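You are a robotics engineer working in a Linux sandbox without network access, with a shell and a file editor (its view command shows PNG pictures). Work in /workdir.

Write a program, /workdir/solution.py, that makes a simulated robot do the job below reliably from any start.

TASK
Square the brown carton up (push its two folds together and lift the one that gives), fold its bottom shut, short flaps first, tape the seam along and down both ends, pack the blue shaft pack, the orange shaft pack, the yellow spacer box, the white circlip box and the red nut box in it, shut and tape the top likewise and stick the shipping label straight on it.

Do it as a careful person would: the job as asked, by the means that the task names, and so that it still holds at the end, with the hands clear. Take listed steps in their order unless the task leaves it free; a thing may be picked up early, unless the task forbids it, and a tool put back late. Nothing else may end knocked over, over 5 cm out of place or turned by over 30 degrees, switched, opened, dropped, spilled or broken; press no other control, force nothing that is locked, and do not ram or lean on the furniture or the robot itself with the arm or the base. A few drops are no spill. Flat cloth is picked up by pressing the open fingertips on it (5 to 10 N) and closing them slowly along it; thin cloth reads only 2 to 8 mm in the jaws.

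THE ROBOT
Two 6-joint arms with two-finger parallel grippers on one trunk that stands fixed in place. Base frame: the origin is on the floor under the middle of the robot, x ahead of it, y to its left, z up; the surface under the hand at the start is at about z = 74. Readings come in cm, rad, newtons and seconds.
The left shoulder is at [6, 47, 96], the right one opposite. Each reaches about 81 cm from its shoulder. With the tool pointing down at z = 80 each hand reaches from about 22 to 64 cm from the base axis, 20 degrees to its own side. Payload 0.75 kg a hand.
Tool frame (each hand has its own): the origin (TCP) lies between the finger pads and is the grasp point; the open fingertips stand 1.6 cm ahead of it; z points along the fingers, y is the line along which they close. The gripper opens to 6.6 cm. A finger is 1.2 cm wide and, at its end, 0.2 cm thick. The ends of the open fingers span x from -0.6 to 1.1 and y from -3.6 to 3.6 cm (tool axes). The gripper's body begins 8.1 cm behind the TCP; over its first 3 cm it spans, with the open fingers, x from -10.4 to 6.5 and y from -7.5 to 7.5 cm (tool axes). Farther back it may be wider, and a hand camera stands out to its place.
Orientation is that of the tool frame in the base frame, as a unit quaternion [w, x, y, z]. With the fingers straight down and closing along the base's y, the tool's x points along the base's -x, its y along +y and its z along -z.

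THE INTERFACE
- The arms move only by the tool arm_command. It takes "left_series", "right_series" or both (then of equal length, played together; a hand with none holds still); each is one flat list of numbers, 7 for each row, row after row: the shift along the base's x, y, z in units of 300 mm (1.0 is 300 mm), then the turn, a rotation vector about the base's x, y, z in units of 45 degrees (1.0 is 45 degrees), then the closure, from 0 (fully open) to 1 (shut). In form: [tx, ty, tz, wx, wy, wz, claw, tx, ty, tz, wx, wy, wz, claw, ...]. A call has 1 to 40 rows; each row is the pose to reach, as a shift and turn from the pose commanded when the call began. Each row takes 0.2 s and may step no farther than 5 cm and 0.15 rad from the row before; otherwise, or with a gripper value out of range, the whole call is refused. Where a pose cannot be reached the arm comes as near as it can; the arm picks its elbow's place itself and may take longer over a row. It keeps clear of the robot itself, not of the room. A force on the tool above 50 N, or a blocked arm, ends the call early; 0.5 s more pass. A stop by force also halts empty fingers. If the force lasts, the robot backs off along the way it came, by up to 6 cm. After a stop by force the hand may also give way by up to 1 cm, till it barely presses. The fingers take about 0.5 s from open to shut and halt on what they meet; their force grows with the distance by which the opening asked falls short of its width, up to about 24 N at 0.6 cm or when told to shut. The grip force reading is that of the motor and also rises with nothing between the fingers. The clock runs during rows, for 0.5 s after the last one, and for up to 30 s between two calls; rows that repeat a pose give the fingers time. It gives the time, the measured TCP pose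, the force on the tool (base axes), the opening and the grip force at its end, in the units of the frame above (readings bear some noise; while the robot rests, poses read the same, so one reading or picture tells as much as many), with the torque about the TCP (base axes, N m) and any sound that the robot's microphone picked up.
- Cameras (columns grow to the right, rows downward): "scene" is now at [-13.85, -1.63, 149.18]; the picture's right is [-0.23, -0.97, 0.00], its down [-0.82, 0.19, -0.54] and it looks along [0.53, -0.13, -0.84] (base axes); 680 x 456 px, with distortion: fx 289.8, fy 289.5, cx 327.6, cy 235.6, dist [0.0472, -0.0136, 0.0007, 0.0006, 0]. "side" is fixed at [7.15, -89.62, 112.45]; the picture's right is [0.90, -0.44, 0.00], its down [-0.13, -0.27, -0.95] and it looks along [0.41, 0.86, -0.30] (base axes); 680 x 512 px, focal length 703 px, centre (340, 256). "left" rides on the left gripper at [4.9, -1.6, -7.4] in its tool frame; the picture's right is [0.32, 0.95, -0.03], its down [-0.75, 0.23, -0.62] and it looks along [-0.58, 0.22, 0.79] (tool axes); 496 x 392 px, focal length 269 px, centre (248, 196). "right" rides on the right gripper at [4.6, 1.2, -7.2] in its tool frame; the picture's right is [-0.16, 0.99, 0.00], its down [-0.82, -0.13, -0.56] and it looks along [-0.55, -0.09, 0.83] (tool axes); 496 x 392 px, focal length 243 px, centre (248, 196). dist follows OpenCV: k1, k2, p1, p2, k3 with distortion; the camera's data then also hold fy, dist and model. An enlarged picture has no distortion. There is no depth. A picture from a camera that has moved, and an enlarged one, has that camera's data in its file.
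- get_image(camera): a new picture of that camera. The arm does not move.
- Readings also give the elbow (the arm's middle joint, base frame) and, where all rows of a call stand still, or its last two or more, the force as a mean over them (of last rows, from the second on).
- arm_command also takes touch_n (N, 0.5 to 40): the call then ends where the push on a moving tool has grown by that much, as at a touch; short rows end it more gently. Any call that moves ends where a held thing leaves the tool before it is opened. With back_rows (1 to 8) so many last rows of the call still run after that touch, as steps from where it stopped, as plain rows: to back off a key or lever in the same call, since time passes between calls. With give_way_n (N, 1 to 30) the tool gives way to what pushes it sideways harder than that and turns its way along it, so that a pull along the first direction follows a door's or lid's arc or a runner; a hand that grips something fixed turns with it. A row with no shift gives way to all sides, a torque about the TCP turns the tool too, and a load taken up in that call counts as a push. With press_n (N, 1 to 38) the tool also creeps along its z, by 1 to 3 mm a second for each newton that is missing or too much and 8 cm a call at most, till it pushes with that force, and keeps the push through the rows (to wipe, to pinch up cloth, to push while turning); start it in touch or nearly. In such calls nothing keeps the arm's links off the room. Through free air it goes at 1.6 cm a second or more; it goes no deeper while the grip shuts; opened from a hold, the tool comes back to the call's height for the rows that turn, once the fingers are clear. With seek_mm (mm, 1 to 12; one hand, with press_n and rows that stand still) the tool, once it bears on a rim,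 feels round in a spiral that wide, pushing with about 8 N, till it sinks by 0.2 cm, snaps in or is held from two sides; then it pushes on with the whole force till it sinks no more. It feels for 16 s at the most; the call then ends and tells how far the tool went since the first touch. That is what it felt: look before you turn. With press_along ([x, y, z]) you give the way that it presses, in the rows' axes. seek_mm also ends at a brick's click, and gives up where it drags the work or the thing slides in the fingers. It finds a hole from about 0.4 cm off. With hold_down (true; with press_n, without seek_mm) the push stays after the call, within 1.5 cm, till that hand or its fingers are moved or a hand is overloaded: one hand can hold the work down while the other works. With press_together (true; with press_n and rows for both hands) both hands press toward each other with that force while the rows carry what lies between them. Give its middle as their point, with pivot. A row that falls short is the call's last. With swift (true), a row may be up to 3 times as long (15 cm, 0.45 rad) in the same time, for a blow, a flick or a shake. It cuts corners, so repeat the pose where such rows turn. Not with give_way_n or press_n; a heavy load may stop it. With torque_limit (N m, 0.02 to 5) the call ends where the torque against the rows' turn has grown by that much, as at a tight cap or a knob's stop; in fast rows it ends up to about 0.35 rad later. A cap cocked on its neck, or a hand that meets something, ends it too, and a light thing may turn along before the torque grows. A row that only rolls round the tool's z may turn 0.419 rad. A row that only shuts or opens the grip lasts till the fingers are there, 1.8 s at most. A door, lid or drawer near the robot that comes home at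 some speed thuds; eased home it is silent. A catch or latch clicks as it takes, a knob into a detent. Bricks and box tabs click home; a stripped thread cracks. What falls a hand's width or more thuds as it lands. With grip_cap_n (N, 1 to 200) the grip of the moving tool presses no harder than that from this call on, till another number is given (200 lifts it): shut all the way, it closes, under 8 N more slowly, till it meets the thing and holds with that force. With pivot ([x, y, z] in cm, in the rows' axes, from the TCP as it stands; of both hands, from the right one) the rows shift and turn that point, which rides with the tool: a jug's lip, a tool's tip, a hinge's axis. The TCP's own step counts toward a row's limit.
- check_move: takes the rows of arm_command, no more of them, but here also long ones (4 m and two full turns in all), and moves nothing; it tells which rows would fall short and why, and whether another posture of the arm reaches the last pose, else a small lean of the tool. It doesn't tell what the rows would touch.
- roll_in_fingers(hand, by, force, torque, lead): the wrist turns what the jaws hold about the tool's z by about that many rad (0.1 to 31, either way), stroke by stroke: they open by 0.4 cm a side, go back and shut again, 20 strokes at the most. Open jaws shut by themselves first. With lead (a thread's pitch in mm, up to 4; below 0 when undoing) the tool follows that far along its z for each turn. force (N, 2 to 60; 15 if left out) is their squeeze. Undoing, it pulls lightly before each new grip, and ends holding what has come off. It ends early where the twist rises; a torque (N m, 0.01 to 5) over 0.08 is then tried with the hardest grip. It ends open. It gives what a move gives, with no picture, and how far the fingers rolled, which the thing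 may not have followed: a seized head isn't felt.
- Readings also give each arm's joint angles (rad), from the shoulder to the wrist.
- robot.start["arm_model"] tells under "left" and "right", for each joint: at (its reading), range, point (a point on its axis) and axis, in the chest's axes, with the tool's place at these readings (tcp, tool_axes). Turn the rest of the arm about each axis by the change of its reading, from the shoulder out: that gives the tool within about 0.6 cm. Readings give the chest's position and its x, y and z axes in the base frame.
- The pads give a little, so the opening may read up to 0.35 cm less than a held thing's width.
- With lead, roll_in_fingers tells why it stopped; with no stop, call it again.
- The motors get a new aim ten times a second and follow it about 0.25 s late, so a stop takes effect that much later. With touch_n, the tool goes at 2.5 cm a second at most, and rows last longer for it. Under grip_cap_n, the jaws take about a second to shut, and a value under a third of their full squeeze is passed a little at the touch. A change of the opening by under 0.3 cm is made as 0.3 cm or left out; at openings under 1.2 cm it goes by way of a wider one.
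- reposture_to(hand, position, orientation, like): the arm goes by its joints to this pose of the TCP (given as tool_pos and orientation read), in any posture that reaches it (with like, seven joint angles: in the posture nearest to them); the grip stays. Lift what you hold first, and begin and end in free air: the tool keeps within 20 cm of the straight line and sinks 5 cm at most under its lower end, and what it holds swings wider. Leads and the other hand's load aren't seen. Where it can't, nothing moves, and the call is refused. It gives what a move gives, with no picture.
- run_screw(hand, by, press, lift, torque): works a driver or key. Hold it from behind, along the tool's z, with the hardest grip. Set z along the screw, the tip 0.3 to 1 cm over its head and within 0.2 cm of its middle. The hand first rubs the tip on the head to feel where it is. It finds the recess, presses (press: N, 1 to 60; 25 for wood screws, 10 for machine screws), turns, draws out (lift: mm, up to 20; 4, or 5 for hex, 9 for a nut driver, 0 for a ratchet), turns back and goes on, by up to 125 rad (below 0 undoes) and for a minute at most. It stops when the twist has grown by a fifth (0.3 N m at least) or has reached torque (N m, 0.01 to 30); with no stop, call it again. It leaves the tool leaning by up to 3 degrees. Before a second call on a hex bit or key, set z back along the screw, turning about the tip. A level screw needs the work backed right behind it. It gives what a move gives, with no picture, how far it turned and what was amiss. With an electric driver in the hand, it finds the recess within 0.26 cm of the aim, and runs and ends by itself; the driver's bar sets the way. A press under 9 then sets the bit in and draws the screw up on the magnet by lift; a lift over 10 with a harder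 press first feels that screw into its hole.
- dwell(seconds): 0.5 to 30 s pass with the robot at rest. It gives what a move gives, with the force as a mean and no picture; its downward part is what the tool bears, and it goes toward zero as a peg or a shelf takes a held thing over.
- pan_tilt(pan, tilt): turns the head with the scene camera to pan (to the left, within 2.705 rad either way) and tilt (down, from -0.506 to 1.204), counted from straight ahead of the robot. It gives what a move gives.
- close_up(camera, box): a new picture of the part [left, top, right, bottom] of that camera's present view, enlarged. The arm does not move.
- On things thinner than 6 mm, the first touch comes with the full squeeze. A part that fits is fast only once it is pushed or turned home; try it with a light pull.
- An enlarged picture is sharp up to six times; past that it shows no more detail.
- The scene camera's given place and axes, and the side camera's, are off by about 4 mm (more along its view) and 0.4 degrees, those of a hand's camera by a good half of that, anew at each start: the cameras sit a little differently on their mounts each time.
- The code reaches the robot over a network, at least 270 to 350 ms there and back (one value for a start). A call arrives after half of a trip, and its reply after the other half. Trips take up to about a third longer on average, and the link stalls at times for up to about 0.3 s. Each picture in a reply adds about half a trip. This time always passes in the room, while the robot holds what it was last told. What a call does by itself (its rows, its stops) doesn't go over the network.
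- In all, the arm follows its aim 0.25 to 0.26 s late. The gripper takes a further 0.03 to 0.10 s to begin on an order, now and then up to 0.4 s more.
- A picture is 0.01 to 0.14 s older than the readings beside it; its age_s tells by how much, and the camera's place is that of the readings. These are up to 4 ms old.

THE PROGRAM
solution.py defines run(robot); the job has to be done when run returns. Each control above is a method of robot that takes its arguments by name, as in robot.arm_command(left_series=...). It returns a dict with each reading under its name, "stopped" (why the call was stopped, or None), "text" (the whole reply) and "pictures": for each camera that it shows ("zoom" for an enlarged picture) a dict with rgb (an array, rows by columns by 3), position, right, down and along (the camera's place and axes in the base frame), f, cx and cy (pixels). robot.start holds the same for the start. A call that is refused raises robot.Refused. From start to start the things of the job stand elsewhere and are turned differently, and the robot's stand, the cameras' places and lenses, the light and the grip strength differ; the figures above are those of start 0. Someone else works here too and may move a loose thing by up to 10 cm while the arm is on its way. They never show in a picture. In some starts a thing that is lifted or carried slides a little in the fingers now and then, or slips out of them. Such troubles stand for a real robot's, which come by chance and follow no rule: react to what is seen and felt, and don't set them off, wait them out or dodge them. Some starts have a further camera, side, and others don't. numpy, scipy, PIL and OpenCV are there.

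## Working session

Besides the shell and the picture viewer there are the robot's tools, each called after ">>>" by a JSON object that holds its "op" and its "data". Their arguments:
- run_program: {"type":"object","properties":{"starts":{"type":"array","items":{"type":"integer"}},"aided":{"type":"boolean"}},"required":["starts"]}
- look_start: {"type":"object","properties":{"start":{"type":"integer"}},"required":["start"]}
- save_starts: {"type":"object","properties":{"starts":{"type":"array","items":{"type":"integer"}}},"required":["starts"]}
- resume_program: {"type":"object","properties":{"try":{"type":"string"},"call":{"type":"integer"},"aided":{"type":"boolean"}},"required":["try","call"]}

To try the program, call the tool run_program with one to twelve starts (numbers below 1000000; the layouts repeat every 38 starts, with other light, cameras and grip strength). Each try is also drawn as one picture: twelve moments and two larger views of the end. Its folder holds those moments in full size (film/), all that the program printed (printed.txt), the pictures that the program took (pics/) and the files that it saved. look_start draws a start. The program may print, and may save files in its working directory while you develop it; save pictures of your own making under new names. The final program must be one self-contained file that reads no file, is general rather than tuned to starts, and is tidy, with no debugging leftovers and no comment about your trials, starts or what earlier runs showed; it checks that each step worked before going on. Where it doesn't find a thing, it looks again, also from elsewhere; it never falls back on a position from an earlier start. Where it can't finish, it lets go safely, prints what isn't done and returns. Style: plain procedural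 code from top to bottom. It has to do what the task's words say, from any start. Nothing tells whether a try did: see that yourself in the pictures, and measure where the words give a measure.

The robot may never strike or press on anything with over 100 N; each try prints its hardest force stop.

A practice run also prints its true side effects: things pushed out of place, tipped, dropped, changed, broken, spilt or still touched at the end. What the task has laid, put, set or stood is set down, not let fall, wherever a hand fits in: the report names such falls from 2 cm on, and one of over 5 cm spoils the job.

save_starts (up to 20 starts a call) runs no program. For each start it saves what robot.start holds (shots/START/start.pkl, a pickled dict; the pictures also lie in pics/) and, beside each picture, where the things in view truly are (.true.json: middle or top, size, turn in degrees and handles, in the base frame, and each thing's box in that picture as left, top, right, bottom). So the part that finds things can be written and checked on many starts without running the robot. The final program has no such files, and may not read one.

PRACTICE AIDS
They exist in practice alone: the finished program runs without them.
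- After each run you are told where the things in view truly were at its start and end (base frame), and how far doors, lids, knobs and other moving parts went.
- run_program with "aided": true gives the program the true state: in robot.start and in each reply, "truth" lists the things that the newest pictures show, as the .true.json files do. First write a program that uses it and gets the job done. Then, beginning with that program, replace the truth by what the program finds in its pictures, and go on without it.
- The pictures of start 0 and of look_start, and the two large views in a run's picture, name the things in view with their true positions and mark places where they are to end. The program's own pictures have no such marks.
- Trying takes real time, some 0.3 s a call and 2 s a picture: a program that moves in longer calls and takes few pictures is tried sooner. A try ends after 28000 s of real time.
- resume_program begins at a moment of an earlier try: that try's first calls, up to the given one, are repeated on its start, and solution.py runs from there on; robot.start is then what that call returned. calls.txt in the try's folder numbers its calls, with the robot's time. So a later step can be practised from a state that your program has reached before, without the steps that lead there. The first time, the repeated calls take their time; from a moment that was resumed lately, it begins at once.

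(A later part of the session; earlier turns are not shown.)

```bash
cd /workdir && cat prog/g_carry.py prog/h_shut.py prog/i_take.py prog/j_tape.py prog/dev.py
```

```text
# ------------------------------------------------------------------ carrying the carton

def standing_frame(x, y, yaw):
    """Middle and axes of the standing carton: on its open flaps or, once it is turned over, on its bottom."""
    return np.array([x, y, world["table"] + MAT + (HINGE_HEIGHTS[0] + FLAP if world["lower flaps"] == OPEN else CARTON_HALF[2])]), turn(Z, yaw)


def see_standing(*likely_flaps):
    """Looks at the standing carton; gives its middle, u and w, and notes the angles of its upper flaps."""
    middle, axes, _ = things[CARTON]
    numbers = fit_carton(lambda n: carton_blocks(*standing_frame(*n[:3]), np.minimum(n[4:], 92), world["lower flaps"], n[3]),
                         [np.array([*middle[:2], yaw_of(axes[:, 0]), 90, *flaps]) for flaps in likely_flaps or [world["upper flaps"]]],
                         [2, 2, 8, 3 if world["lower flaps"] == OPEN else 0.5, 12, 12, 12, 12])
    things[CARTON] = middle, axes, _ = (*standing_frame(*numbers[:3]), CARTON_HALF)
    world["upper flaps"] = np.minimum(numbers[4:], 90)
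    return middle, axes[:, 0], axes[:, 1]


def come_to_carton(plan):
    """Takes hands to the start of the routes that plan() gives as {hand: poses}; anew if the carton was moved meanwhile."""
    for _ in range(4):
        routes, (middle, axes, half) = plan(), things[CARTON]
        for hand in routes:
            travel(hand, routes[hand])
        if axes[2, 2] > 0.5:
            see_standing()
        else:
            see_lying(middle - HALF_LENGTH * axes[:, 0], axes[:, 0], [90])
        if length(corners_of(*things[CARTON]) - corners_of(middle, axes, half)).max() < 0.8:
            return routes
    raise Trouble("the carton does not keep still")


def along(routes, first, last, **how):
    """Moves the hands along a stretch of {hand: poses}."""
    move(**how, **{hand: poses[first:last] for hand, poses in routes.items()})


def on_short_flap(hand, middle, axes, pitch, inward, back=0.0, opening=0.0):
    """The pose in which a hand pinches the upper short flap on its side, clear of the far flap."""
    flap = turn(Y, -SIDE[hand] * inward)
    fingers = flap @ turn(X, -pitch) @ tool(-Z, x=-Y)
    tip = [-SIDE[hand] * END, np.interp(pitch, [0, 25, 37, 49], [0, 3, 1.8, 0]), HINGE_HEIGHTS[1]] + 4.9 * flap[:, 2]
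    return middle + axes @ (tip + back * fingers[:, 2] / fingers[2, 2]), axes @ fingers, opening


def carrying_route(hand, goal, lift, pitch, inward):
    """Poses that come at a short flap, lift the carton, stand it at the goal and leave it."""
    middle, axes, _ = things[CARTON]
    start, tilt = np.array([*middle[:2], yaw_of(axes[:, 0])]), 90 * (axes[2, 2] < 0.5)
    frames = [(middle + lift * Z, axes)]
    for t in np.linspace(0.1, 1, 10):
        place, level = standing_frame(*(start + t * (goal - start)))
        c, s = cos_sin(tilt * (1 - t))
        frames.append((place + (lift + CARTON_HALF[1] * s + (HINGE_HEIGHTS[0] + FLAP) * (c - 1)) * Z, level @ turn(X, tilt * (1 - t))))
    return ([on_short_flap(hand, middle, axes, pitch, inward, back, 5.8) for back in (4.6, 0)]
            + [on_short_flap(hand, *frame, pitch, inward) for frame in frames + [standing_frame(*goal)]]
            + [on_short_flap(hand, *standing_frame(*goal), angle, inward, back, 4.5) for angle, back in ((pitch, 0), (min(pitch, -10), 5.5))])


def carry_by_flaps(goal, lift=1.5, bearing=0.0):
    """Takes the lying or standing carton by its short flaps and stands it at the goal (x, y, yaw)."""
    best_pitch = 25 if things[CARTON][1][2, 2] < 0.5 else -5
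    grips = sorted(itertools.product(range(-29, 50, 6), (10, 16, 4)), key=lambda grip: abs(grip[0] - best_pitch) + 3 * abs(grip[1] - 10))

    def route_of(hand):
        return carrying_route(hand, goal, lift, *roomiest(hand, grips, lambda *grip: carrying_route(hand, goal, lift, *grip), AT_WORK))

    routes = come_to_carton(lambda: {hand: route_of(hand) for hand in HANDS})
    along(routes, 1, 2)
    set_jaws(0, HANDS)
    show("pinch")  # dev
    along(routes, 2, 3, step=0.4, push=dict.fromkeys(HANDS, bearing * Z))
    along(routes, 3, -3, step=1.5, swing=5)
    show("carried"); look("scene"); angles()  # dev
    along(routes, -3, -2, step=0.4, push=dict.fromkeys(HANDS, 0 * Z))
    along(routes, -2, -1, hold=2)
    along(routes, -1, None)
    things[CARTON] = (*standing_frame(*goal), CARTON_HALF)
    solids[CARTON] = carton_blocks(*standing_frame(*goal), world["upper flaps"], world["lower flaps"])
# ------------------------------------------------------------------ folding the flaps

def on_carton(tip, fingers, opening, hand="right"):
    """A pose that is given in the carton's own frame; for the left hand, turned by half a turn about the carton's middle."""
    middle, axes, _ = things[CARTON]
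    axes = axes @ turn(Z, 180 * (hand == "left"))
    return middle + axes @ tip, axes @ fingers, opening


def with_both(pose, rows, **how):
    """Moves both hands through pose(hand, *row) for each of the rows."""
    move(**how, **{hand: [pose(hand, *row) for row in rows] for hand in HANDS})


def behind_short_flap(hand, angle, back=0.0):
    """A pose with both fingertips on the outside of a short flap."""
    return on_carton([END + back, 0, HINGE_HEIGHTS[1]] + turn(Y, -angle) @ [0.7, 0, 5], tool(lean(-X, 50), x=-Z), 5.6, hand)


def astride_long_flap(hand, roll, opening, up, back=0.0, aside=3.2):
    """A pose with one finger outside a long flap and the other, whose place is given, over the short flap beside it."""
    fingers = turn(Y, 62) @ turn(Z, -roll) @ tool(-Z, x=X)
    return on_carton([END - 4.3 + back, -aside, HINGE_HEIGHTS[1] + up] + opening / 2 * fingers[:, 1], fingers, opening, hand)


def astride_seam(up, opening, across=0.0):
    """The left hand's pose with a fingertip over each long flap."""
    return on_carton([-8.5, across, CARTON_HALF[2] + 0.3 + up], tool(lean(X, 45), x=-Z), opening)


def crease_short_flaps():
    """Folds both short flaps in at once, so that the pushes balance. They spring back half way."""
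    routes = come_to_carton(lambda: {hand: [behind_short_flap(hand, -20, back) for back in (3, 1)]
                                     + [behind_short_flap(hand, angle) for angle in (0, 22, 45, 70, 90, 110)] for hand in HANDS})
    along(routes, 1, None, step=0.8)
    look("scene"); angles("shorts")  # dev
    with_both(behind_short_flap, [(80,), (45,), (45, 7)], step=1.2)


def draw_long_flaps_over():
    """Each hand holds a short flap down with one finger, and draws a long flap over it with the other."""
    near, _, far, _ = world["upper flaps"]
    see_standing((near, 55, far, 55))
    aside = 4.6 - 6 * np.tan(np.radians(np.clip(min(world["upper flaps"][::2]), -25, 10)))
    with_both(astride_long_flap, [(20, 6.6, up, back, aside) for up, back in ((4.3, 7.5), (4.3, 2), (3.2, 0))] + [(20, 6.6, -0.8)], step=1.2)
    exert(left=-12 * Z, right=-12 * Z)
    with_both(astride_long_flap, [(35, 6.6, -0.3), (48, 6.6, 0), (62, 6.6, 0.2), (80, 6.6, 0.3)], step=1)
    show("rolled"); look("scene"); angles()  # dev
    with_both(astride_long_flap, [(80, 4.6, 0.3), (80, 2.2, 0.3)], step=0.3, hold=3)
    show("closed")  # dev
    see_standing((65, 90, 65, 90), (30, 90, 30, 90))


def press_long_flaps_down():
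    """The left hand takes both long flaps over from above, and presses them shut once the right hand is out."""
    move(step=0.5, hold=1, push={"left": 0 * Z}, left=[astride_long_flap("left", 80, 6.6, 0.4)])
    move(step=1.2, left=[astride_long_flap("left", 80, 6.6, up, back) for up, back in ((0.8, 0), (0.9, 4), (1.2, 8))])
    see_standing((65, 90, 33, 86))
    route = [astride_seam(up, 6.6, across) for up, across in ((10, 3.5), (6, 3), (5.2, 0), (2.6, 0))]
    travel("left", route)
    move(step=0.8, left=route[1:])
    look("scene"); angles("astride")  # dev
    move(step=0.4, hold=1, push={"right": 0 * Z}, right=[astride_long_flap("right", 80, 4.5, 0.3)])
    move(step=1, right=[astride_long_flap("right", 80, 4.5, up, back) for up, back in ((0.5, 0), (0.7, 4), (1.1, 8))])
    look("scene"); angles("out")  # dev
    move(step=0.6, left=[astride_seam(1, 6.6), astride_seam(0, 5)])
    exert(left=-12 * Z)


def fold_shut():
    """Folds the short flaps in and the long ones over them. The left hand stays and holds these down."""
    see_standing()
    crease_short_flaps()
    draw_long_flaps_over()
    ckpt()  # dev
    press_long_flaps_down()
    park("right")
    see_standing(SHUT, (45, 90, 90, 90), (90, 90, 45, 90))
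    show("held", ["left"])  # dev
# ------------------------------------------------------------------ taking things and setting them down

def in_frame(frame, tip, fingers, opening):
    """A pose that is given in the own frame of a thing."""
    return frame[0] + frame[1] @ tip, frame[1] @ fingers, opening


def come_to(hand, name, plan):
    """Takes a hand to the start of the route that plan() gives; anew if the thing was moved meanwhile."""
    for _ in range(4):
        before = corners_of(*things[name])
        travel(hand, plan())
        if not spotted(name, look(hand), 0.4):
            find(name)
        if length(corners_of(*things[name]) - before).max() < 1.5:
            return plan()
    raise Trouble(f"the {name} does not keep still")


def gripped(hand, width):
    return abs(reading(hand, "width") + 0.2 - width) < 0.7


def balls_of(blocks):
    """Rows of x, y, z and radius of balls that fill the blocks."""
    return np.array([[*(middle + way * axes[:, 0]), length(half[1:])] for middle, axes, half in blocks
                     for way in np.linspace(-1, 1, int(half[0] / half[1]) + 1) * (half[0] - half[1])])


def note_grip(hand, name, frame, weight, working_point=(0, 0, 0)):
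    """Notes that a hand holds a thing whose middle and axes are now as the frame gives them."""
    (tip, fingers), (middle, axes) = pose_now(hand), frame[:2]
    balls = balls_of(gun_blocks(middle, axes) if name == GUN else [(middle, axes, things[name][2])])
    balls[:, :3] = (balls[:, :3] - tip) @ fingers
    arms[hand].update({"holds": name, "grip": ((tip - middle) @ axes, axes.T @ fingers), "load": balls, "weight": weight,
                       "weight point": (middle - tip) @ fingers, "working point": (middle + axes @ working_point - tip) @ fingers})
    solids.pop(name, None)


def holding_at(hand, frame):
    """The pose that brings what a hand holds to this middle and these axes."""
    return in_frame(frame, *arms[hand]["grip"], arms[hand]["opening"])


def carried_frame(hand):
    (tip, fingers), (offset, grip) = pose_now(hand), arms[hand]["grip"]
    return tip - fingers @ grip.T @ offset, fingers @ grip.T


def release(hand, opening):
    """Lets go of what a hand has set down, and notes where it lies."""
    name, (middle, axes) = arms[hand]["holds"], carried_frame(hand)
    let_go_of_load(hand)
    move(hold=1, **{hand: [pose_sent(hand)]})
    set_jaws(opening, [hand])
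    note_place(name, (middle, turn(Z, yaw_of(axes[:, 0])), things[name][2]))
# ------------------------------------------------------------------ taping

GUN_GRIP, GUN_ROLLER, GUN_WEIGHT = np.array([-3.4, -1.8, -2.1]), np.array([14.5, -5.15, 0.0]), 3.5
# The roller's way over the carton, as rows of u, height and the gun's slant.
UP_RIGHT_END = [(17.5, -0.8, -22), (14.8, -0.8, -22), (14.8, 5.2, -22)]
OVER_RIGHT_EDGE = [(14.5, 6.0, -18), (13.6, 6.2, -15)]
ALONG_TOP = [(0, 6.2, -15), (-7, 6.2, 0), (-13.6, 6.2, 48)]
OVER_LEFT_EDGE = [(-14.6, 6.0, 58), (-14.9, 5.0, 64)]
DOWN_LEFT_END = [(-14.8, -1.0, 64), (-15.6, -1.0, 35), (-22, 0, 40), (-20, 14, 35)]


def heard(sound):
    return link["sounds"].count(sound)


def gun_on_carton(along_seam, height, slant):
    """The gun's middle and axes with its roller in the plane of the seam."""
    middle, axes, _ = things[CARTON]
    gun_axes = axes @ turn(Y, 90 - slant) @ turn(X, 90)
    return middle + axes @ [along_seam, 0, height] - gun_axes @ GUN_ROLLER, gun_axes


def taping_route(rows):
    return [holding_at("right", gun_on_carton(*row)) for row in rows]


def route_to_gun():
    def route(slant, swivel):
        return [in_frame(things[GUN], GUN_GRIP + up * Z, turn(Z, swivel) @ tool(lean(X, slant), x=X), 5.5) for up in (12, 3, 0)]

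    return route(*roomiest("right", itertools.product((33, 27, 21, 15), (0, 8, -8)), route, (GUN, "table")))


def see_gun_in_hand():
    """Corrects the noted grip on the gun by a picture of its red parts."""
    middle, axes = carried_frame("right")

    def frame(numbers):
        turned = axes @ matrix_of(np.radians(numbers[3:]))
        return middle + axes @ (GUN_GRIP + numbers[:3]) - turned @ GUN_GRIP, turned

    view = look_closely(np.vstack(gun_parts(middle, axes)), 5)
    hidden = hidden_part(view)
    numbers, agreement, seen = max((fit_outline(view, edge_pixels(mask, hidden), hidden, lambda n: gun_parts(*frame(n)),
                                                [np.array([0, 0, 0, 0, swing, 0]) for swing in range(-24, 25, 6)], np.array([0.4, 0.15, 0.4, 3, 8, 3]))
                                    for mask in colour_masks(view, "red")), key=lambda fit: fit[1] * fit[2])
    dev_view("gun", view, parts=gun_parts(*frame(numbers))); note("gun in hand", numbers, agreement, seen)  # dev
    if agreement > 0.6 and seen > 0.25:
        note_grip("right", GUN, frame(numbers), GUN_WEIGHT, GUN_ROLLER)


def take_gun():
    route = come_to("right", GUN, route_to_gun)
    move(right=route[1:2])
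    move(step=0.7, hold=1, right=route[2:])
    set_jaws(0, ["right"])
    show("gun grip", ["right"])  # dev
    middle, axes, _ = things[GUN]
    tip, fingers = pose_now("right")
    squared = turn(Z, yaw_of(fingers[:, 0]))
    note_grip("right", GUN, (tip - squared @ [GUN_GRIP[0], GUN_GRIP[1], tip[2] - middle[2]], squared), GUN_WEIGHT, GUN_ROLLER)
    move(step=1.2, right=[shifted("right", 12 * Z)])
    show("gun up", ["right"])  # dev


def put_gun_back():
    middle, axes, _ = things[GUN]
    route = [holding_at("right", (middle + up * Z, axes)) for up in (12, 3, -0.1)]
    travel("right", route)
    move(right=route[1:2])
    move(step=0.5, hold=1, right=route[2:])
    release("right", 5.5)
    move(right=[shifted("right", 12 * Z)])


def beside_seam(up, along_seam=-3.0, swivel=45.0, slant=50.0):
    """The pose in which the left hand holds the carton down out of the gun's way."""
    return on_carton([along_seam, 6, CARTON_HALF[2] + 0.3 + up], tool(lean(heading(-swivel), slant), x=-Z), 0)


def run_tape():
    """Rolls the tape up the right end, along the seam and down the left end, and cuts it."""
    exert(left=-26 * Z)
    travel("right", taping_route([(19, 9, -22)] + UP_RIGHT_END + ALONG_TOP + DOWN_LEFT_END))
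    dev_gun("above")  # dev
    see_gun_in_hand()
    _, u, _ = see_standing(SHUT)
    dev_gun("seen"); ckpt()  # dev
    link["sounds"] = ""
    move(right=taping_route(UP_RIGHT_END[:1]))
    move(step=0.5, hold=1, push={"right": -6 * u}, right=taping_route(UP_RIGHT_END[1:2]))
    dev_gun("in")  # dev
    move(step=0.6, right=taping_route(UP_RIGHT_END[2:]))
    dev_gun("up")  # dev
    move(step=0.3, push={"right": -7 * Z}, right=taping_route(OVER_RIGHT_EDGE))
    dev_gun("edge")  # dev
    move(step=1, right=taping_route(ALONG_TOP[:1]))
    dev_gun("top")  # dev
    exert(left=0 * Z)
    move(left=[astride_seam(4, 5)])
    travel("left", [beside_seam(up) for up in (5, 0)])
    move(step=1, right=taping_route(ALONG_TOP[1:2]))
    move(step=1, left=[beside_seam(0)])
    exert(left=-26 * Z)
    _, u, _ = see_standing(SHUT)
    dev_gun("held"); show(); ckpt()  # dev
    move(step=0.7, swing=4, right=taping_route(ALONG_TOP[2:]))
    dev_gun("top end")  # dev
    move(step=0.3, swing=3, push={"right": 6 * u}, right=taping_route(OVER_LEFT_EDGE))
    dev_gun("edge")  # dev
    move(step=0.6, right=taping_route(DOWN_LEFT_END[:1]))
    dev_gun("down")  # dev
    move(step=0.6, swing=3, right=taping_route(DOWN_LEFT_END[1:2]))
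    dev_gun("cut")  # dev
    move(step=1, push={"right": 0 * u}, right=taping_route(DOWN_LEFT_END[2:3]))
    dev_gun("off")  # dev
    move(right=taping_route(DOWN_LEFT_END[3:]))
    exert(left=0 * Z)
    move(left=[beside_seam(6)])
    dev_gun("away")  # dev
    park("left")


def tape_seam():
    take_gun()
    run_tape()
    put_gun_back()
    park("right")
    see_standing(SHUT)


# ---- dev only
import pickle, base64, json, builtins, time, traceback, zlib
np.set_printoptions(precision=2, suppress=True, linewidth=220)
DEV = {'n': 0, 'truth': {}, 'clock': 0}
_log = open('log.txt', 'w'); _jl = open('joints.txt', 'w')
def _f(a):
    if isinstance(a, (float, np.floating)): return f'{a:.2f}'
    if isinstance(a, dict): return '{' + ' '.join(f'{k}:{_f(v)}' for k, v in a.items()) + '}'
    if isinstance(a, (list, tuple)): return '(' + ' '.join(_f(v) for v in a) + ')'
    return str(a)
def note(*a): builtins.print(DEV['n'], *map(_f, a), file=_log, flush=True)
def dev_reply(control, r):
    DEV['n'] += 1; DEV['clock'] = r.get('clock', DEV['clock'])
    for t in r.get('truth') or []: DEV['truth'][t['name']] = dict(t, n=DEV['n'])
    if control not in ('get_image', 'close_up', 'pan_tilt'):
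        extra = [l[:170] for l in r['text'].split('\n') if l and not l.startswith(('clock', 'left_', 'right_', 'chest', 'head', 'left joints', 'right joints', 'stops so far'))]
        if extra: note('!', extra)
def dev_moved(hand, row, stop, options):
    builtins.print(json.dumps([DEV['n'], hand, list(row), list(joints_now(hand)), list(reading(hand, 'wrist_force')), bool(stop), bool(arms[hand]['exact']), bool(arms[hand]['holds'])]), file=_jl, flush=True)
    if np.abs(joints_now(hand) - row[6:12]).max() > 0.3 and not stop: note('OFF POSTURE', hand, joints_now(hand), row[6:12])
def dev_unreachable(hand, cut):
    o = postures_for(hand, cut[0], cut[1]); m = joint_margin(o); k = m.max(1).argmin()
    note('UNREACHABLE', hand, 'now', arms[hand]['joints'], 'worst', k, len(o), cut[0][k], o[k, 0], o[k, 1], 'first', o[0, 0], 'last', o[-1, 0])
def dev_state(): return dict(arms=arms, world=world, solids=solids, things=things, DEV=DEV, link={k: v for k, v in link.items() if k != 'robot'})
def ckpt(name=''):
    pickle.dump(dev_state(), open(f"state_{DEV['n']}.pkl", 'wb')); note('CKPT', name, 't', DEV['clock'], 'cpu', time.process_time())
def dev_resume(robot):
    s = pickle.loads(zlib.decompress(base64.b64decode(STATE)))
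    for k, v in s.items(): globals()[k].update(v)
    link['robot'] = robot
    for h in HANDS:
        if 'weight' not in arms[h]: let_go_of_load(h)
    world.setdefault('homes', dict(things))
    if not things:
        old = dict(solids); solids.clear()
        for n, b in old.items():
            if n != 'feeder': note_place(n, b)
def dev_view(tag, view, **more):
    v = dict(view); v['rgb'] = cv2.imencode('.png', view['rgb'])[1]
    pickle.dump(dict(tag=tag, view={k: x for k, x in v.items() if k == 'rgb' or np.size(x) < 50}, **dev_state(), **more), open(f"view_{DEV['n']:04d}_{tag}.pkl", 'wb'))
def show(tag='', hands=HANDS):
    for h in hands:
        p, R = pose_now(h); pc, Rc, _ = pose_sent(h)
        note(tag, h[0], 'p', p, 'dp', p - pc, 'dR', np.degrees(vector_of(R @ Rc.T)).round(1), 'F', reading(h, 'wrist_force'), 'w', reading(h, 'width'))
def angles(tag=''):
    T = DEV['truth']; c = T.get('brown carton')
    if c: note(tag, 'carton', c['centre'], c['yaw'], c['tilt'], '' if c['n'] == DEV['n'] else '(old)', {k[13:].replace(' flap', '').replace('bottom', 'B').replace('top', 'T').replace(' ', ''): str(t['now']) for k, t in sorted(T.items()) if 'now' in t and t['n'] == DEV['n'] and min(abs(t['now']), abs(t['now'] - 90)) > 1.5})
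def dev_main(robot, job):
    try:
        if STATE: dev_resume(robot)
        for t in robot.start.get('truth') or []: DEV['truth'][t['name']] = dict(t, n=DEV['n'])
        job(robot)
    except Exception as e:
        note('CRASH', type(e).__name__, str(e)[:250], [f'{f.name}:{f.lineno}' for f in traceback.extract_tb(e.__traceback__)][1:])
        if 'Rb' in str(type(robot)): raise
    ckpt('end')
def dev_spotted(name, view, fit):
    t = DEV['truth'].get(name.replace('white ship', 'ship')); m, ax, half = things[name]; e = ''
    if t and t['n'] == DEV['n']:
        c = np.array(t['centre']) + (8 * heading(t['yaw']) + 0.3 * Z if name == CARTON else 0); d = m - c
        e = ('err', d - DEV.get('gauge', 0), round((yaw_of(ax[:, 0]) - t['yaw'] + 45) % 90 - 45, 1))
        if name == CARTON and world['table felt'] and 'gauge' not in DEV: DEV['gauge'] = d
    if world['table felt']: note('spotted', name, view['camera'], fit[0], fit[1], m, round(yaw_of(ax[:, 0]), 1), *e)
def dev_gun(tag):
    look_closely(corners_of(*things[CARTON]), 25); g = DEV['truth'].get(GUN)
    if not g or g['n'] != DEV['n']: return note(tag, 'sounds', link['sounds'].replace('heard:', ''))
    M, B, _ = things[CARTON]; C = np.array(g['centre']); d = unit(np.array(g['handles'][0]) - C); m, ax = carried_frame('right')
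    z = unit(ax[:, 2] - d * (ax[:, 2] @ d)); a = -turn(z, -10.4) @ d; r = C + 14.5 * a - 5.15 * np.cross(z, a); p, R = pose_now('right'); pc, Rc, _ = pose_sent('right'); w = arms['right']['working point']
    c = DEV['truth'][CARTON]; c = np.array(c['centre']) - DEV['gauge']
    note(tag, 'roller true', (r - DEV['gauge'] - M) @ B, 'model', (p + R @ w - M) @ B, 'sent', (pc + Rc @ w - M) @ B, 'mid err', (m - C + DEV['gauge']) @ ax, 'w', reading('right', 'width'), 'carton', (c - M) @ B, link['sounds'].replace('heard:', '').count('rip'), 'snap' in link['sounds'])
```

```bash
cd /workdir && cat prog/b_look.py prog/c_outline.py prog/d_things.py prog/f_square.py
```

```text
# ------------------------------------------------------------------ cameras

def as_view(picture, camera):
    """A picture with its camera's place and axes (columns: right, down, along) as reported."""
    return {"rgb": np.ascontiguousarray(picture["rgb"], np.uint8), "camera": camera,
            "place": np.array(picture["position"], float),
            "axes": np.array([picture["right"], picture["down"], picture["along"]], float).T,
            "focal": np.array([picture["f"], picture.get("fy", picture["f"])], float),
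            "centre": np.array([picture["cx"], picture["cy"]], float) - 0.5,
            "dist": picture.get("dist", [0] * 5), "joints": {hand: joints_now(hand) for hand in HANDS},
            "openings": {hand: float(reading(hand, "width")) for hand in HANDS}}


def camera_pose(view, correction=None):
    """Where a view's camera is, and its axes, by the calibration."""
    hand = view["camera"]
    if hand in HANDS:
        tip, axes = arm_points(hand, view["joints"][hand])[:2]
        read_tip, read_axes = arm_points(hand, view["joints"][hand], AS_BUILT)[:2]
        return tip + axes @ read_axes.T @ (view["place"] - read_tip), axes @ read_axes.T @ view["axes"]
    correction = world["camera"] if correction is None else correction
    return view["place"] + correction[:3], matrix_of(correction[3:]) @ view["axes"]


def project(view, points, pose=None):
    """Pixels (column, row) of points, and their depths."""
    place, axes = pose or camera_pose(view)
    local = (points - place) @ axes
    depth = np.maximum(local[..., 2], 0.5)
    x, y = local[..., 0] / depth, local[..., 1] / depth
    k1, k2, p1, p2, k3 = view["dist"]
    r2 = np.minimum(x * x + y * y, 2.5)
    radial = 1 + r2 * (k1 + r2 * (k2 + r2 * k3))
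    bent = np.stack([x * radial + 2 * p1 * x * y + p2 * (r2 + 2 * x * x), y * radial + p1 * (r2 + 2 * y * y) + 2 * p2 * x * y], -1)
    return bent * view["focal"] + view["centre"], depth


def look(camera):
    view = as_view(ask("get_image", camera=camera)["pictures"][camera], camera)
    if camera == "scene":
        world["overview"] = dict(view, rgb=None, shape=view["rgb"].shape)
    return view


def look_closely(points, border):
    """An enlarged scene picture that takes in the points and a border round them."""
    overview = world["overview"]
    size = np.array(overview["shape"][1::-1], float)
    pixels, depths = project(overview, np.reshape(points, (-1, 3)))
    span = np.ptp(pixels, axis=0) + 2 * border * overview["focal"] / depths.min()
    span = size * np.clip((span / size).max(), 1 / 6, 1)
    corner = np.clip((pixels.min(0) + pixels.max(0) - span) / 2, 0, size - span)
    box = [int(round(value)) for value in (*corner, *(corner + span))]
    return as_view(ask("close_up", camera="scene", box=box)["pictures"]["zoom"], "scene")
# ------------------------------------------------------------------ outlines in pictures

# Hue range and the ranges of saturation to try, both of log(red / green) and log(green / blue).
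COLOURS = {"brown": (25, 80, [(0.17, 1.2), (0.2, 0.68)]), "blue": (-170, -100, [(0.25, 2), (0.38, 2)]),
           "orange": (22, 60, [(0.45, 2), (0.62, 2)]), "yellow": (62, 100, [(0.4, 2), (0.62, 2)]),
           "red": (-25, 27, [(0.3, 2), (0.45, 2)])}


def colour_logs(view, blur=0.8):
    """Logarithms of the colours, with the camera's colour cast taken out."""
    logs = np.log(cv2.GaussianBlur(view["rgb"].astype(np.float32), (0, 0), blur) + 8)
    if view["camera"] not in world["casts"]:
        pale = logs[(np.ptp(logs, axis=2) < 0.3) & (logs.max(2) < 5.5)]
        pale = pale[pale.mean(1) > np.percentile(pale.mean(1), 95) - 0.8]
        world["casts"][view["camera"]] = np.median(pale - pale.mean(1, keepdims=True), 0)
    return logs - world["casts"][view["camera"]]


def colour_masks(view, colour):
    """Several masks, from generous to strict, of what has this colour."""
    logs = colour_logs(view)
    warm, yellow = logs[..., 0] - logs[..., 1], logs[..., 1] - logs[..., 2]
    hue, saturation, light = np.degrees(np.arctan2(yellow, warm)), np.hypot(warm, yellow), logs.mean(2)
    if colour == "white":
        brightest = np.percentile(light, 99.7)
        masks = [(saturation < 0.25) & (light > brightest - less) for less in (0.62, 0.5, 0.4, 0.31, 0.23, 0.16, 0.1)]
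    else:
        low, high, ranges = COLOURS[colour]
        masks = [(hue > low) & (hue < high) & (saturation > least) & (saturation < most) for least, most in ranges]
    return [cv2.medianBlur(mask.astype(np.uint8), 3) for mask in masks]


def pixels_per_cm(view, point):
    return view["focal"][0] / project(view, np.asarray(point))[1]


def point_at(view, pixel, height):
    """Where the line of sight through a pixel of an undistorted picture comes to this height."""
    place, axes = camera_pose(view)
    ray = axes @ np.append((pixel - view["centre"]) / view["focal"], 1)
    return place + ray * (height - place[2]) / min(ray[2], -1e-3)


def silhouette(view, parts):
    """Mask of a shape that is given as a list of convex parts, each by its corners."""
    mask = np.zeros(view["rgb"].shape[:2], np.uint8)
    for part in parts:
        cv2.fillConvexPoly(mask, cv2.convexHull(np.int32(16 * project(view, part)[0].clip(-9999, 9999))), 1, shift=4)
    return mask


def hidden_part(view, screens=()):
    """Mask of the picture's rim and of what the robot and the given convex parts may cover."""
    platform = [np.array([[x, y, 83.5] for x in (8, 18) for y in (-62, 62)])] * (view["camera"] == "scene")
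    hidden = cv2.dilate(silhouette(view, [*screens, *platform]), np.ones((9, 9), np.uint8))
    cv2.rectangle(hidden, (0, 0), hidden.shape[::-1], 1, 6)
    for hand in HANDS:
        middles, radii = arm_balls(hand, view["joints"][hand][None], view["openings"][hand], loaded=False)
        upper_arm = np.linspace(shoulder(hand), arm_points(hand, view["joints"][hand])[3], 6)
        pixels, depths = project(view, np.vstack([middles[0], upper_arm]))
        for pixel, depth, radius in zip(pixels, depths, 1.15 * np.r_[radii, [5] * 6] + 0.4):
            if depth > 1.3 * radius:
                cv2.circle(hidden, np.int32(pixel).tolist(), int(radius * view["focal"][0] / depth), 1, -1)
    return hidden > 0


def outline_gaps(view, pose, parts, pixels):
    """How many pixels outside a shape's outline each of the pixels lies."""
    gaps = []
    for part in parts:
        corners = project(view, part, pose)[0]
        corners = corners[cv2.convexHull(corners.astype(np.float32), returnPoints=False)[:, 0]]
        normals = unit((np.roll(corners, -1, 0) - corners) @ [[0, -1], [1, 0]] + 1e-12)
        gaps.append((pixels @ normals.T - (corners * normals).sum(1)).max(1))
    return np.min(gaps, 0)


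def edge_pixels(mask, hidden):
    """The visible pixels on a mask's outer edges, and their outward directions."""
    contours = cv2.findContours(mask, cv2.RETR_EXTERNAL, cv2.CHAIN_APPROX_NONE)[0]
    contours = [contour for contour in contours if len(contour) > 20]
    filled = cv2.GaussianBlur(cv2.drawContours(np.zeros(mask.shape, np.float32), contours, -1, 1, -1), (0, 0), 1.5)
    pixels = np.vstack([np.zeros((0, 2), int)] + [contour[:, 0] for contour in contours])
    columns, rows = pixels[~hidden[pixels[:, 1], pixels[:, 0]]].T
    outward = unit(1e-9 - np.stack(np.gradient(filled)[::-1], -1)[rows, columns])
    return np.column_stack([columns, rows]) + outward / 2, outward


def fit_outline(view, edges, hidden, shape, guesses, spread):
    """Fits shape(numbers) to edges, from the best of the guesses on, which hold to about spread.

    Gives the numbers, the share of the shape's visible outline that the edges confirm, and that share of its whole outline.
    """
    pose, middle = camera_pose(view), np.vstack(shape(guesses[0])).mean(0)
    scale = pixels_per_cm(view, middle)
    pixels, outward = (part[::max(1, int(0.2 * scale))] for part in edges)

    def matching(numbers, reach):
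        gaps, beyond = outline_gaps(view, pose, shape(numbers), np.vstack([pixels, pixels + outward])).reshape(2, -1)
        return pixels[(np.abs(gaps) < reach * scale + 1) & (beyond - gaps > 0.8)]

    def misfit(steps, near, reach):
        gaps = outline_gaps(view, pose, shape(guess + steps * spread), near) / (0.3 * reach * scale)
        return np.r_[np.sign(gaps) * np.sqrt(np.log1p(gaps ** 2)), steps]

    guess = np.array(max(guesses, key=lambda numbers: len(matching(numbers, 1.5))), float)
    steps = np.zeros(len(guess))
    for reach in (3.0, 1.0, 0.4):
        steps = least_squares(misfit, steps, args=(matching(guess + steps * spread, reach), reach), max_nfev=12, ftol=1e-3).x
    numbers = guess + steps * spread
    own = silhouette(view, shape(numbers))
    whole, visible = (edge_pixels(own, part)[0] for part in (np.zeros_like(hidden), hidden))
    confirmed = (cKDTree(edges[0]).query(visible)[0] < 0.17 * scale + 1).sum()
    return numbers, confirmed / (len(visible) + 1), confirmed / (len(whole) + 1)
# ------------------------------------------------------------------ finding the things

PACKS = ("blue shaft pack", "orange shaft pack")
BOXES = ("yellow spacer box", "white circlip box", "red nut box")
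CARTON, GUN, LABEL = "brown carton", "red tape gun", "white shipping label"
HALF_SIZES = {**dict.fromkeys(PACKS, (12.3, 1.5, 1.4)), **dict.fromkeys(BOXES, (3.72, 2.5, 1.87)),
              CARTON: (21.5, 13.1, 0.77), GUN: (15.35, 6.25, 2.9), LABEL: (5.7, 3.8, 0.01)}
FEEDER_HEIGHT = 7.5
WORK_AREA = (np.array([49.0, -14.0, 78.0]), np.eye(3), np.array([30.0, 72.0, 9.0]))
HALF_LENGTH, HALF_WIDTH, BOARD, FLAP = 13.5, 8.0, 0.4, 8.0   # the carton's inside, its board and its flaps
HINGE_HEIGHTS = (5.1, 4.7, 5.1, 4.7)                         # above the walls' middle: near, right, far and left flap
OPEN, SHUT = (0, 0, 0, 0), (90, 90, 90, 90)                  # the angles of these flaps
MAT = 0.2
GUN_HUB = np.array([3.95, 1.05, 0.0])


def carton_blocks(middle, axes, upper, lower, corner_angle=90.0):
    """Each wall with its upper and its lower flap; upper and lower give the flaps' angles."""
    slant, blocks = heading(corner_angle), []
    for k, (along, hinge) in enumerate(zip((X, slant, -X, -slant), HINGE_HEIGHTS)):
        half, out = (HALF_LENGTH, HALF_WIDTH)[k % 2], np.array([along[1], -along[0], 0])
        centre = (-HALF_WIDTH * slant, HALF_LENGTH * X, HALF_WIDTH * slant, -HALF_LENGTH * X)[k] + BOARD / 2 * out
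        blocks.append((centre, [along, out, Z], [half, BOARD / 2, hinge]))
        for up, angle in ((Z, upper[k]), (-Z, lower[k])):
            c, s = cos_sin(angle)
            blocks.append((centre + hinge * up + (FLAP / 2 - 0.1) * (c * up - s * out), [along, c * out + s * up, c * up - s * out],
                           [half - 0.3, BOARD / 2, FLAP / 2 + 0.1]))
    return [(middle + axes @ centre, axes @ np.transpose(rows), np.array(half)) for centre, rows, half in blocks]


def as_parts(blocks):
    return [corners_of(*block) for block in blocks]


def gun_blocks(middle, axes):
    """The tape gun's handle, head and roll. Its x points to its head."""
    blocks = [([-8.15, -1.8, 0], 0, [6.6, 1.5, 1.3]), ([12, -3.6, 0], 0, [3.7, 2.8, 2.9])]
    blocks += [(GUN_HUB, yaw, [5.4, 2.2, 2.9]) for yaw in (0, 45, 90, 135)]
    return [(middle + axes @ centre, axes @ turn(Z, yaw), np.array(half)) for centre, yaw, half in blocks]


def gun_parts(middle, axes):
    """The tape gun's red parts: its handle and the hub of its roll."""
    rim = np.array([heading(angle) for angle in range(0, 360, 20)])
    handle = [[x, -1.8 + i * y, j * z] for x in (-14.7, -1.6) for y, z in ((1.5, 0.8), (1.0, 1.3)) for i in (-1, 1) for j in (-1, 1)]
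    return [middle + np.array(part) @ axes.T for part in (handle, GUN_HUB + 2.5 * Z + 3.75 * rim)]


def as_block(name, numbers):
    """Middle, axes and half sizes of a thing on the table, from its x, y, yaw, scale and extra height."""
    x, y, yaw, scale, lift = numbers
    half = scale * np.array(HALF_SIZES[name])
    return np.array([x, y, world["table"] + lift + (FEEDER_HEIGHT if name == LABEL else half[2])]), turn(Z, yaw), half


def looks_of(name, block):
    """The shapes that a thing's colour may take. Of a white box, any side may be as dark as the table."""
    middle, axes, _ = block
    corners = corners_of(*block)
    if name == CARTON:
        return [as_parts(carton_blocks(middle, axes @ turn(X, 90), OPEN, OPEN, 2.0))]
    if name == GUN:
        return [gun_parts(middle, axes)]
    if name == "white circlip box":
        return [[corners[[1, 3, 5, 7] + feet]] for feet in ([0, 2, 4, 6], [], [0, 2], [0, 4])]
    return [[corners]]


def sightings(name, view):
    """Fits of a thing to each patch of its colour in the work area: (merit, agreement, share seen, numbers)."""
    hidden = hidden_part(view, as_parts(solids.get(CARTON, []) if name != CARTON else []))
    spread = np.array([3, 3, 30, 0.03 if name in BOXES else 1e-4, 1e-4 if world["table felt"] else 1.0])
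    anchor = np.vstack(looks_of(name, as_block(name, [0, 0, 0, 1, 0]))[0][:1 if name == GUN else None]).mean(0)
    others = [block for other in PACKS + BOXES + (LABEL,) if other != name for block in solids.get(other, [])]
    for mask in colour_masks(view, name.split()[0]):
        edges = edge_pixels(mask, hidden)
        for contour in cv2.findContours(mask, cv2.RETR_EXTERNAL, cv2.CHAIN_APPROX_SIMPLE)[0]:
            if cv2.contourArea(contour) < 100:
                continue
            spot = point_at(view, np.array(cv2.minAreaRect(contour)[0]), anchor[2])
            area = cv2.contourArea(cv2.convexHull(contour)) / pixels_per_cm(view, spot) ** 2
            if not 5 < area < 12 * np.prod(HALF_SIZES[name][:2]) or gap_to(spot, [WORK_AREA]) > 0 or gap_to(spot, others) < 0.5:
                continue
            guesses = [[*(spot - turn(Z, yaw) @ anchor)[:2], yaw, 1, 0] for yaw in range(-180, 180, 12)]
            if name in things and gap_to(spot, [things[name]]) < 1:
                guesses.append([*things[name][0][:2], yaw_of(things[name][1][:, 0]), 1, 0])
            for k in range(len(looks_of(name, as_block(name, guesses[0])))):
                numbers, agreement, seen = fit_outline(view, edges, hidden, lambda n: looks_of(name, as_block(name, n))[k], guesses, spread)
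                yield agreement ** 2 * seen * area ** 0.15, agreement, seen, numbers


def note_place(name, block):
    things[name] = middle, axes, _ = block
    solids[name] = gun_blocks(middle, axes) if name == GUN else [block]
    if name == LABEL:
        solids[name].append((middle + axes @ [2.6, 0, -FEEDER_HEIGHT / 2], axes, np.array([6, 6, FEEDER_HEIGHT / 2])))


def spotted(name, view, least_seen):
    """Looks for a thing in one view and, if enough of its outline shows, notes where it is."""
    fits = [fit for fit in sightings(name, view) if fit[1] > 0.7 and fit[2] > least_seen]
    dev_view("spot_" + name.split()[0] + name.split()[-1], view)  # dev
    if not fits:
        note("not spotted", name, view["camera"])  # dev
        return False
    numbers = max(fits, key=lambda fit: fit[0])[3]
    if name != GUN and heading(numbers[2]) @ (X if name == LABEL else -Y) < 0:
        numbers[2] += 180
    note_place(name, as_block(name, numbers))
    dev_spotted(name, view, max(fits, key=lambda fit: fit[0])[1:])  # dev
    return True


def look_around(pan=-0.15):
    """Turns the head to the work area and gives views of its left, middle and right part."""
    ask("pan_tilt", pan=pan, tilt=0.85)
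    look("scene")
    middle, axes, half = WORK_AREA
    return [look_closely(corners_of(middle + y * Y, axes, [half[0] - 4, half[1] - 42, 0]), 0) for y in (0, 40, -40)]


def searched_out(name, views):
    """Looks closely at the likeliest patches in wide views until one of them is the thing."""
    fits = sorted((fit for view in views for fit in sightings(name, view)), key=lambda fit: -fit[0])
    tried = []
    for block in (as_block(name, fit[3]) for fit in fits):
        if len(tried) < 4 and all(length(block[0] - place) > 6 for place in tried):
            tried.append(block[0])
            if spotted(name, look_closely(corners_of(*block), 5), 0.6):
                return True
    return False


def peek(hand, target):
    """Brings a hand's camera above a point and gives its view, or None where the arm cannot get there."""
    away = unit((target - shoulder(hand)) * FLAT)
    for back, height, angle in itertools.product((4, 10, 16), (20, 27), (-15, 0, 15)):
        pose = (target - back * away + height * Z, tool(lean(away, angle), x=-away), FULL_OPENING)
        if room_along(hand, [pose]) > 3:
            travel(hand, [pose])
            return look(hand)
    return None


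def find(name):
    """Finds a thing on the table, where it was last seen or elsewhere, and gives its middle, axes and half sizes."""
    if name in things and spotted(name, look_closely(corners_of(*things[name]), 5), 0.6):
        return things[name]
    free_hands = [hand for hand in HANDS if not arms[hand]["holds"]]
    spots = [things[name][0]] if name in things else []
    for pan in (-0.15, 0.1):
        for spot in spots:
            hand = min(free_hands, key=lambda hand: length(spot - shoulder(hand)))
            view = peek(hand, spot)
            if view and spotted(name, view, 0.5):
                return things[name]
        for hand in free_hands:
            park(hand)
        if searched_out(name, look_around(pan)):
            return things[name]
        spots = [np.array([x, y, world["table"]]) for y in (35, 8, -18, -45) for x in (32, 60)]
    raise Trouble(f"the {name} is not to be found")
# ------------------------------------------------------------------ squaring the carton

END, FLANK = HALF_LENGTH + BOARD / 2, HALF_WIDTH + BOARD / 2   # from the carton's middle to its walls
CARTON_HALF = np.array([HALF_LENGTH + BOARD, HALF_WIDTH + BOARD, HINGE_HEIGHTS[0] + BOARD / 2])
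AT_WORK = (CARTON, *HANDS)                                     # what hands that work on the carton may come near


def fit_carton(blocks, guesses, spread):
    """Fits blocks(numbers) to a new picture of the carton. The numbers begin with x, y and yaw."""
    def shape(numbers):
        return as_parts(blocks(numbers))

    for border in (5, 14):
        view = look_closely(np.vstack([part for guess in guesses for part in shape(guess)]), border)
        hidden = hidden_part(view)
        numbers, agreement, seen = max((fit_outline(view, edge_pixels(mask, hidden), hidden, shape, guesses, np.array(spread))
                                        for mask in colour_masks(view, "brown")), key=lambda fit: fit[1] * fit[2])
        dev_view("carton", view, parts=shape(numbers), guesses=guesses)  # dev
        note("carton fit", numbers, agreement, seen); angles()  # dev
        if agreement > 0.7 and seen > 0.3:
            solids[CARTON] = blocks(numbers)
            return numbers
        shifts = [np.pad(shift, (0, len(spread) - 3)) for shift in itertools.product(range(-9, 10, 3), range(-9, 10, 3), (-15, 0, 15))]
        guesses = [guess + shift for guess in guesses[:3] for shift in shifts]
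    raise Trouble("the carton is not as expected")


def lying_frame(x, y, yaw, corner_angle, tilt=0.0):
    """Middle and axes of the carton while it lies on a long wall with its left fold at x, y."""
    axes = turn(Z, yaw) @ turn(Y, -tilt) @ turn(X, 90)
    return [x, y, world["table"] + MAT + BOARD] + axes @ (HALF_LENGTH * X + HALF_WIDTH * heading(corner_angle)), axes


def see_lying(fold, u, likely_angles, tilts=(0,)):
    """Gives the lying carton's left fold, its u and the angle at that fold."""
    x, y, yaw, angle, _ = fit_carton(lambda n: carton_blocks(*lying_frame(*n), OPEN, OPEN, n[3]),
                                     [np.array([*fold[:2], yaw_of(u), angle, tilt]) for tilt in tilts for angle in likely_angles],
                                     [2, 2, 8, 15, 0.3 + max(tilts)])
    things[CARTON] = (*lying_frame(x, y, yaw, angle), CARTON_HALF)
    return np.array([x, y, fold[2]]), heading(yaw), angle


def behind_left_fold(fold, u, up, slant, swivel):
    """The pose in which the left fingertips stand on the mat as a stop for the left fold."""
    toward = turn(Z, swivel) @ u
    return fold - 0.7 * u + (up - 0.5) * Z, tool(lean(toward, slant), x=toward), 0


def right_fold(fold, u, angle):
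    c, s = cos_sin(angle)
    return fold + 2 * (HALF_LENGTH + HALF_WIDTH * c) * u + 2 * HALF_WIDTH * s * Z


def against_right_fold(fold, u, angle, up, slant):
    """The pose in which both right fingertips push on the right fold."""
    rise = cos_sin(angle)[1]
    return right_fold(fold, u, angle) + (0.1 + 0.5 * rise) * u + (up - 0.5 * rise) * Z, tool(lean(-u, slant), x=u), 3.3


def astride_right_fold(fold, u, angle, up=0.0, swivel=50.0):
    """The pose with one right fingertip on the upper wall and the other behind the right wall."""
    fingers = turn(Z, -swivel) @ turn(u, -18) @ tool(lean(-u, 33), x=u)
    behind = right_fold(fold, u, angle) + np.interp(angle, [78, 90, 135], [0.4, 0.7, 2.4]) * u + (up - 1.5) * Z
    return behind + FULL_OPENING / 2 * fingers[:, 1], fingers, FULL_OPENING


def left_stop_choice(fold, u):
    options = sorted(itertools.product((20, 16, 25, 30, 36), (0, 20, -20, 40)), key=lambda pair: abs(pair[0] - 20) + abs(pair[1]) / 2)
    return most_room("left", options, lambda *turned: [behind_left_fold(fold + way * u, u, up, *turned) for way, up in ((-3, 6), (-1, 0), (1, 0))],
                     (*AT_WORK, "table"))


def right_slant_choice(fold, u, angle):
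    return most_room("right", [(33,), (29,), (38,), (25,)], lambda slant: [against_right_fold(fold + 1.5 * u, u, angle, up, slant) for up in (6, 0)]
                     + [astride_right_fold(fold, u, *row) for row in ((65, 0.6, 0), (86,), (135,), (90, 5))], (*AT_WORK, "table"))


def raise_fold(fold, u, angle, height, force):
    """Pushes the folds together and lifts the right one upright. Gives the left fold's new place, or None if it did not give.

    The carton opens only if the right fingertips push close to the crease; height is how far above it they aim.
    """
    others = [block for name in solids if name != CARTON for block in solids[name]]
    overhang = np.array([fold + out * (Z - u) + side * np.cross(Z, u) for out in range(12) for side in range(-13, 14, 2)])
    slide = next((way for way in (0, 2, 4) if gap_to(overhang + way * u, others).min() > 1.5), 6)
    (left_room, turned), (right_room, (slant,)) = left_stop_choice(fold, u), right_slant_choice(fold, u, angle)
    note("roomiest", left_room, turned, right_room, slant, slide)  # dev
    if min(left_room, right_room) < -1:
        raise Trouble("the hands have no room at the carton's folds")

    def left(way, up, back=0.0):
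        return behind_left_fold(fold + way * u, u, up, turned[0] + back, turned[1])

    def right(way, up, more=0.0):
        return against_right_fold(fold + way * u, u, angle + more, height + up, slant)

    travel("left", [left(-1, 6), left(0, 0)])
    travel("right", [right(1.5, 6), right(0, 0), astride_right_fold(fold, u, 90)])
    move(left=[left(-1, 2)], right=[right(1.5, 2)])
    if length(see_lying(fold, u, [angle])[0] - fold) > 0.6:
        return None
    move(step=0.6, left=[left(way, 0) for way in (-0.5, 0, 0)], right=[right(way, 0) for way in (1.4, 0.9, -0.1)])
    note("touch", height, pose_now("left")[0][2] - fold[2], pose_now("right")[0][2] - fold[2] - 0.56)  # dev
    exert(left=force * u, right=-force * u)
    note("push", force, pose_now("left")[0][2] - fold[2], pose_now("right")[0][2] - fold[2] - 0.56, [(pose_now(hand)[0] - pose_sent(hand)[0]) @ u * SIDE[hand] for hand in HANDS])  # dev
    if sum((pose_now(hand)[0] - pose_sent(hand)[0]) @ u * SIDE[hand] for hand in HANDS) < 1.8:
        move(step=0.5, right=[right(0, 0, 14)])
        if see_lying(fold, u, angle + np.array([14, 0, 7, 22]), (0, 5))[2] > angle + 7:
            move(step=1, push={"left": 4 * u, "right": -4 * u}, left=[left(0, 0)], right=[right(0, 0, 22)])
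            move(step=1, push={"left": u, "right": -u}, left=[left(0, 0)], right=[right(0, 0, more) for more in np.arange(28, 50 - angle, 6)]
                 + [astride_right_fold(fold, u, rising, 0.7, swivel) for rising, swivel in ((58, 0), (67, 25), (75, 50))])
            move(step=0.3, push={"right": -6 * Z - 2 * u}, right=[astride_right_fold(fold, u, 76)])
            look("scene"); angles("forked"); show()  # dev
            move(step=1, push={"left": 0 * u}, left=[left(-1, 0), left(-1, 1.5, 5), left(0, 4.5, 16)])
            move(step=1, push={"right": -6 * Z}, left=[left(way, 4.5, 16) for way in (0, slide)] + [left(slide - 4, 8, 16)],
                 right=[astride_right_fold(fold + way * u, u, 90) for way in (0, slide)])
            return fold + slide * u
    move(step=0.5, push=dict.fromkeys(HANDS, 0 * u), left=[left(0, 0)], right=[right(0, 0, 3)])
    move(left=[left(-1, up) for up in (1, 6)], right=[right(1.5, up) for up in (1, 6)])
    return None


def fold_past_upright(fold, u, angle, seconds):
    """The right hand, astride the right fold, leans the carton to the left as far as it goes until the creases have set."""
    move(step=0.8, push={"right": -4 * Z}, right=[astride_right_fold(fold, u, leaning) for leaning in np.linspace(angle, 135, 10)])
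    ask("dwell", seconds=seconds)
    see_lying(fold, u, (135,)); show("over", ["right"])  # dev
    move(step=0.8, push={"right": 0 * Z}, right=[astride_right_fold(fold, u, leaning) for leaning in np.linspace(130, 90, 9)])
    move(step=1, right=[astride_right_fold(fold, u, 84, up) for up in (1, 5)])


def square_up():
    """Opens the flat carton, and folds it on past upright until it stays square."""
    middle, axes, _ = find(CARTON)
    fold, u, angle = (middle - 21.5 * axes[:, 0]) * FLAT + (world["table"] + MAT + BOARD) * Z, axes[:, 0], 2.0
    for height, force in zip((-0.15, -0.3, 0.0, -0.45, 0.15) * 2, [15] * 5 + [22] * 5):
        if angle > 65:
            route = [astride_right_fold(fold + way * u, u, angle, up) for way, up in ((1, 5), (1, 0.7), (0, 0))]
            travel("right", route + [astride_right_fold(fold, u, 135)])
            move(step=1, right=route[1:2])
            move(step=0.3, push={"right": -6 * Z}, right=route[2:])
            fold_past_upright(fold, u, angle, np.clip(3 * (89 - angle), 1, 30))
        else:
            opened = raise_fold(fold, u, angle, height, force if angle < 15 else 4)
            if opened is not None:
                fold, u, angle = see_lying(opened, u, (90, 60, 30))
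                park("left")
                fold_past_upright(fold, u, angle, 4)
        for hand in HANDS:
            park(hand)
        fold, u, angle = see_lying(fold, u, (90, 60, 2, 30, 75, 105))
        if angle > 87:
            return
    raise Trouble("the carton does not stay square")
```

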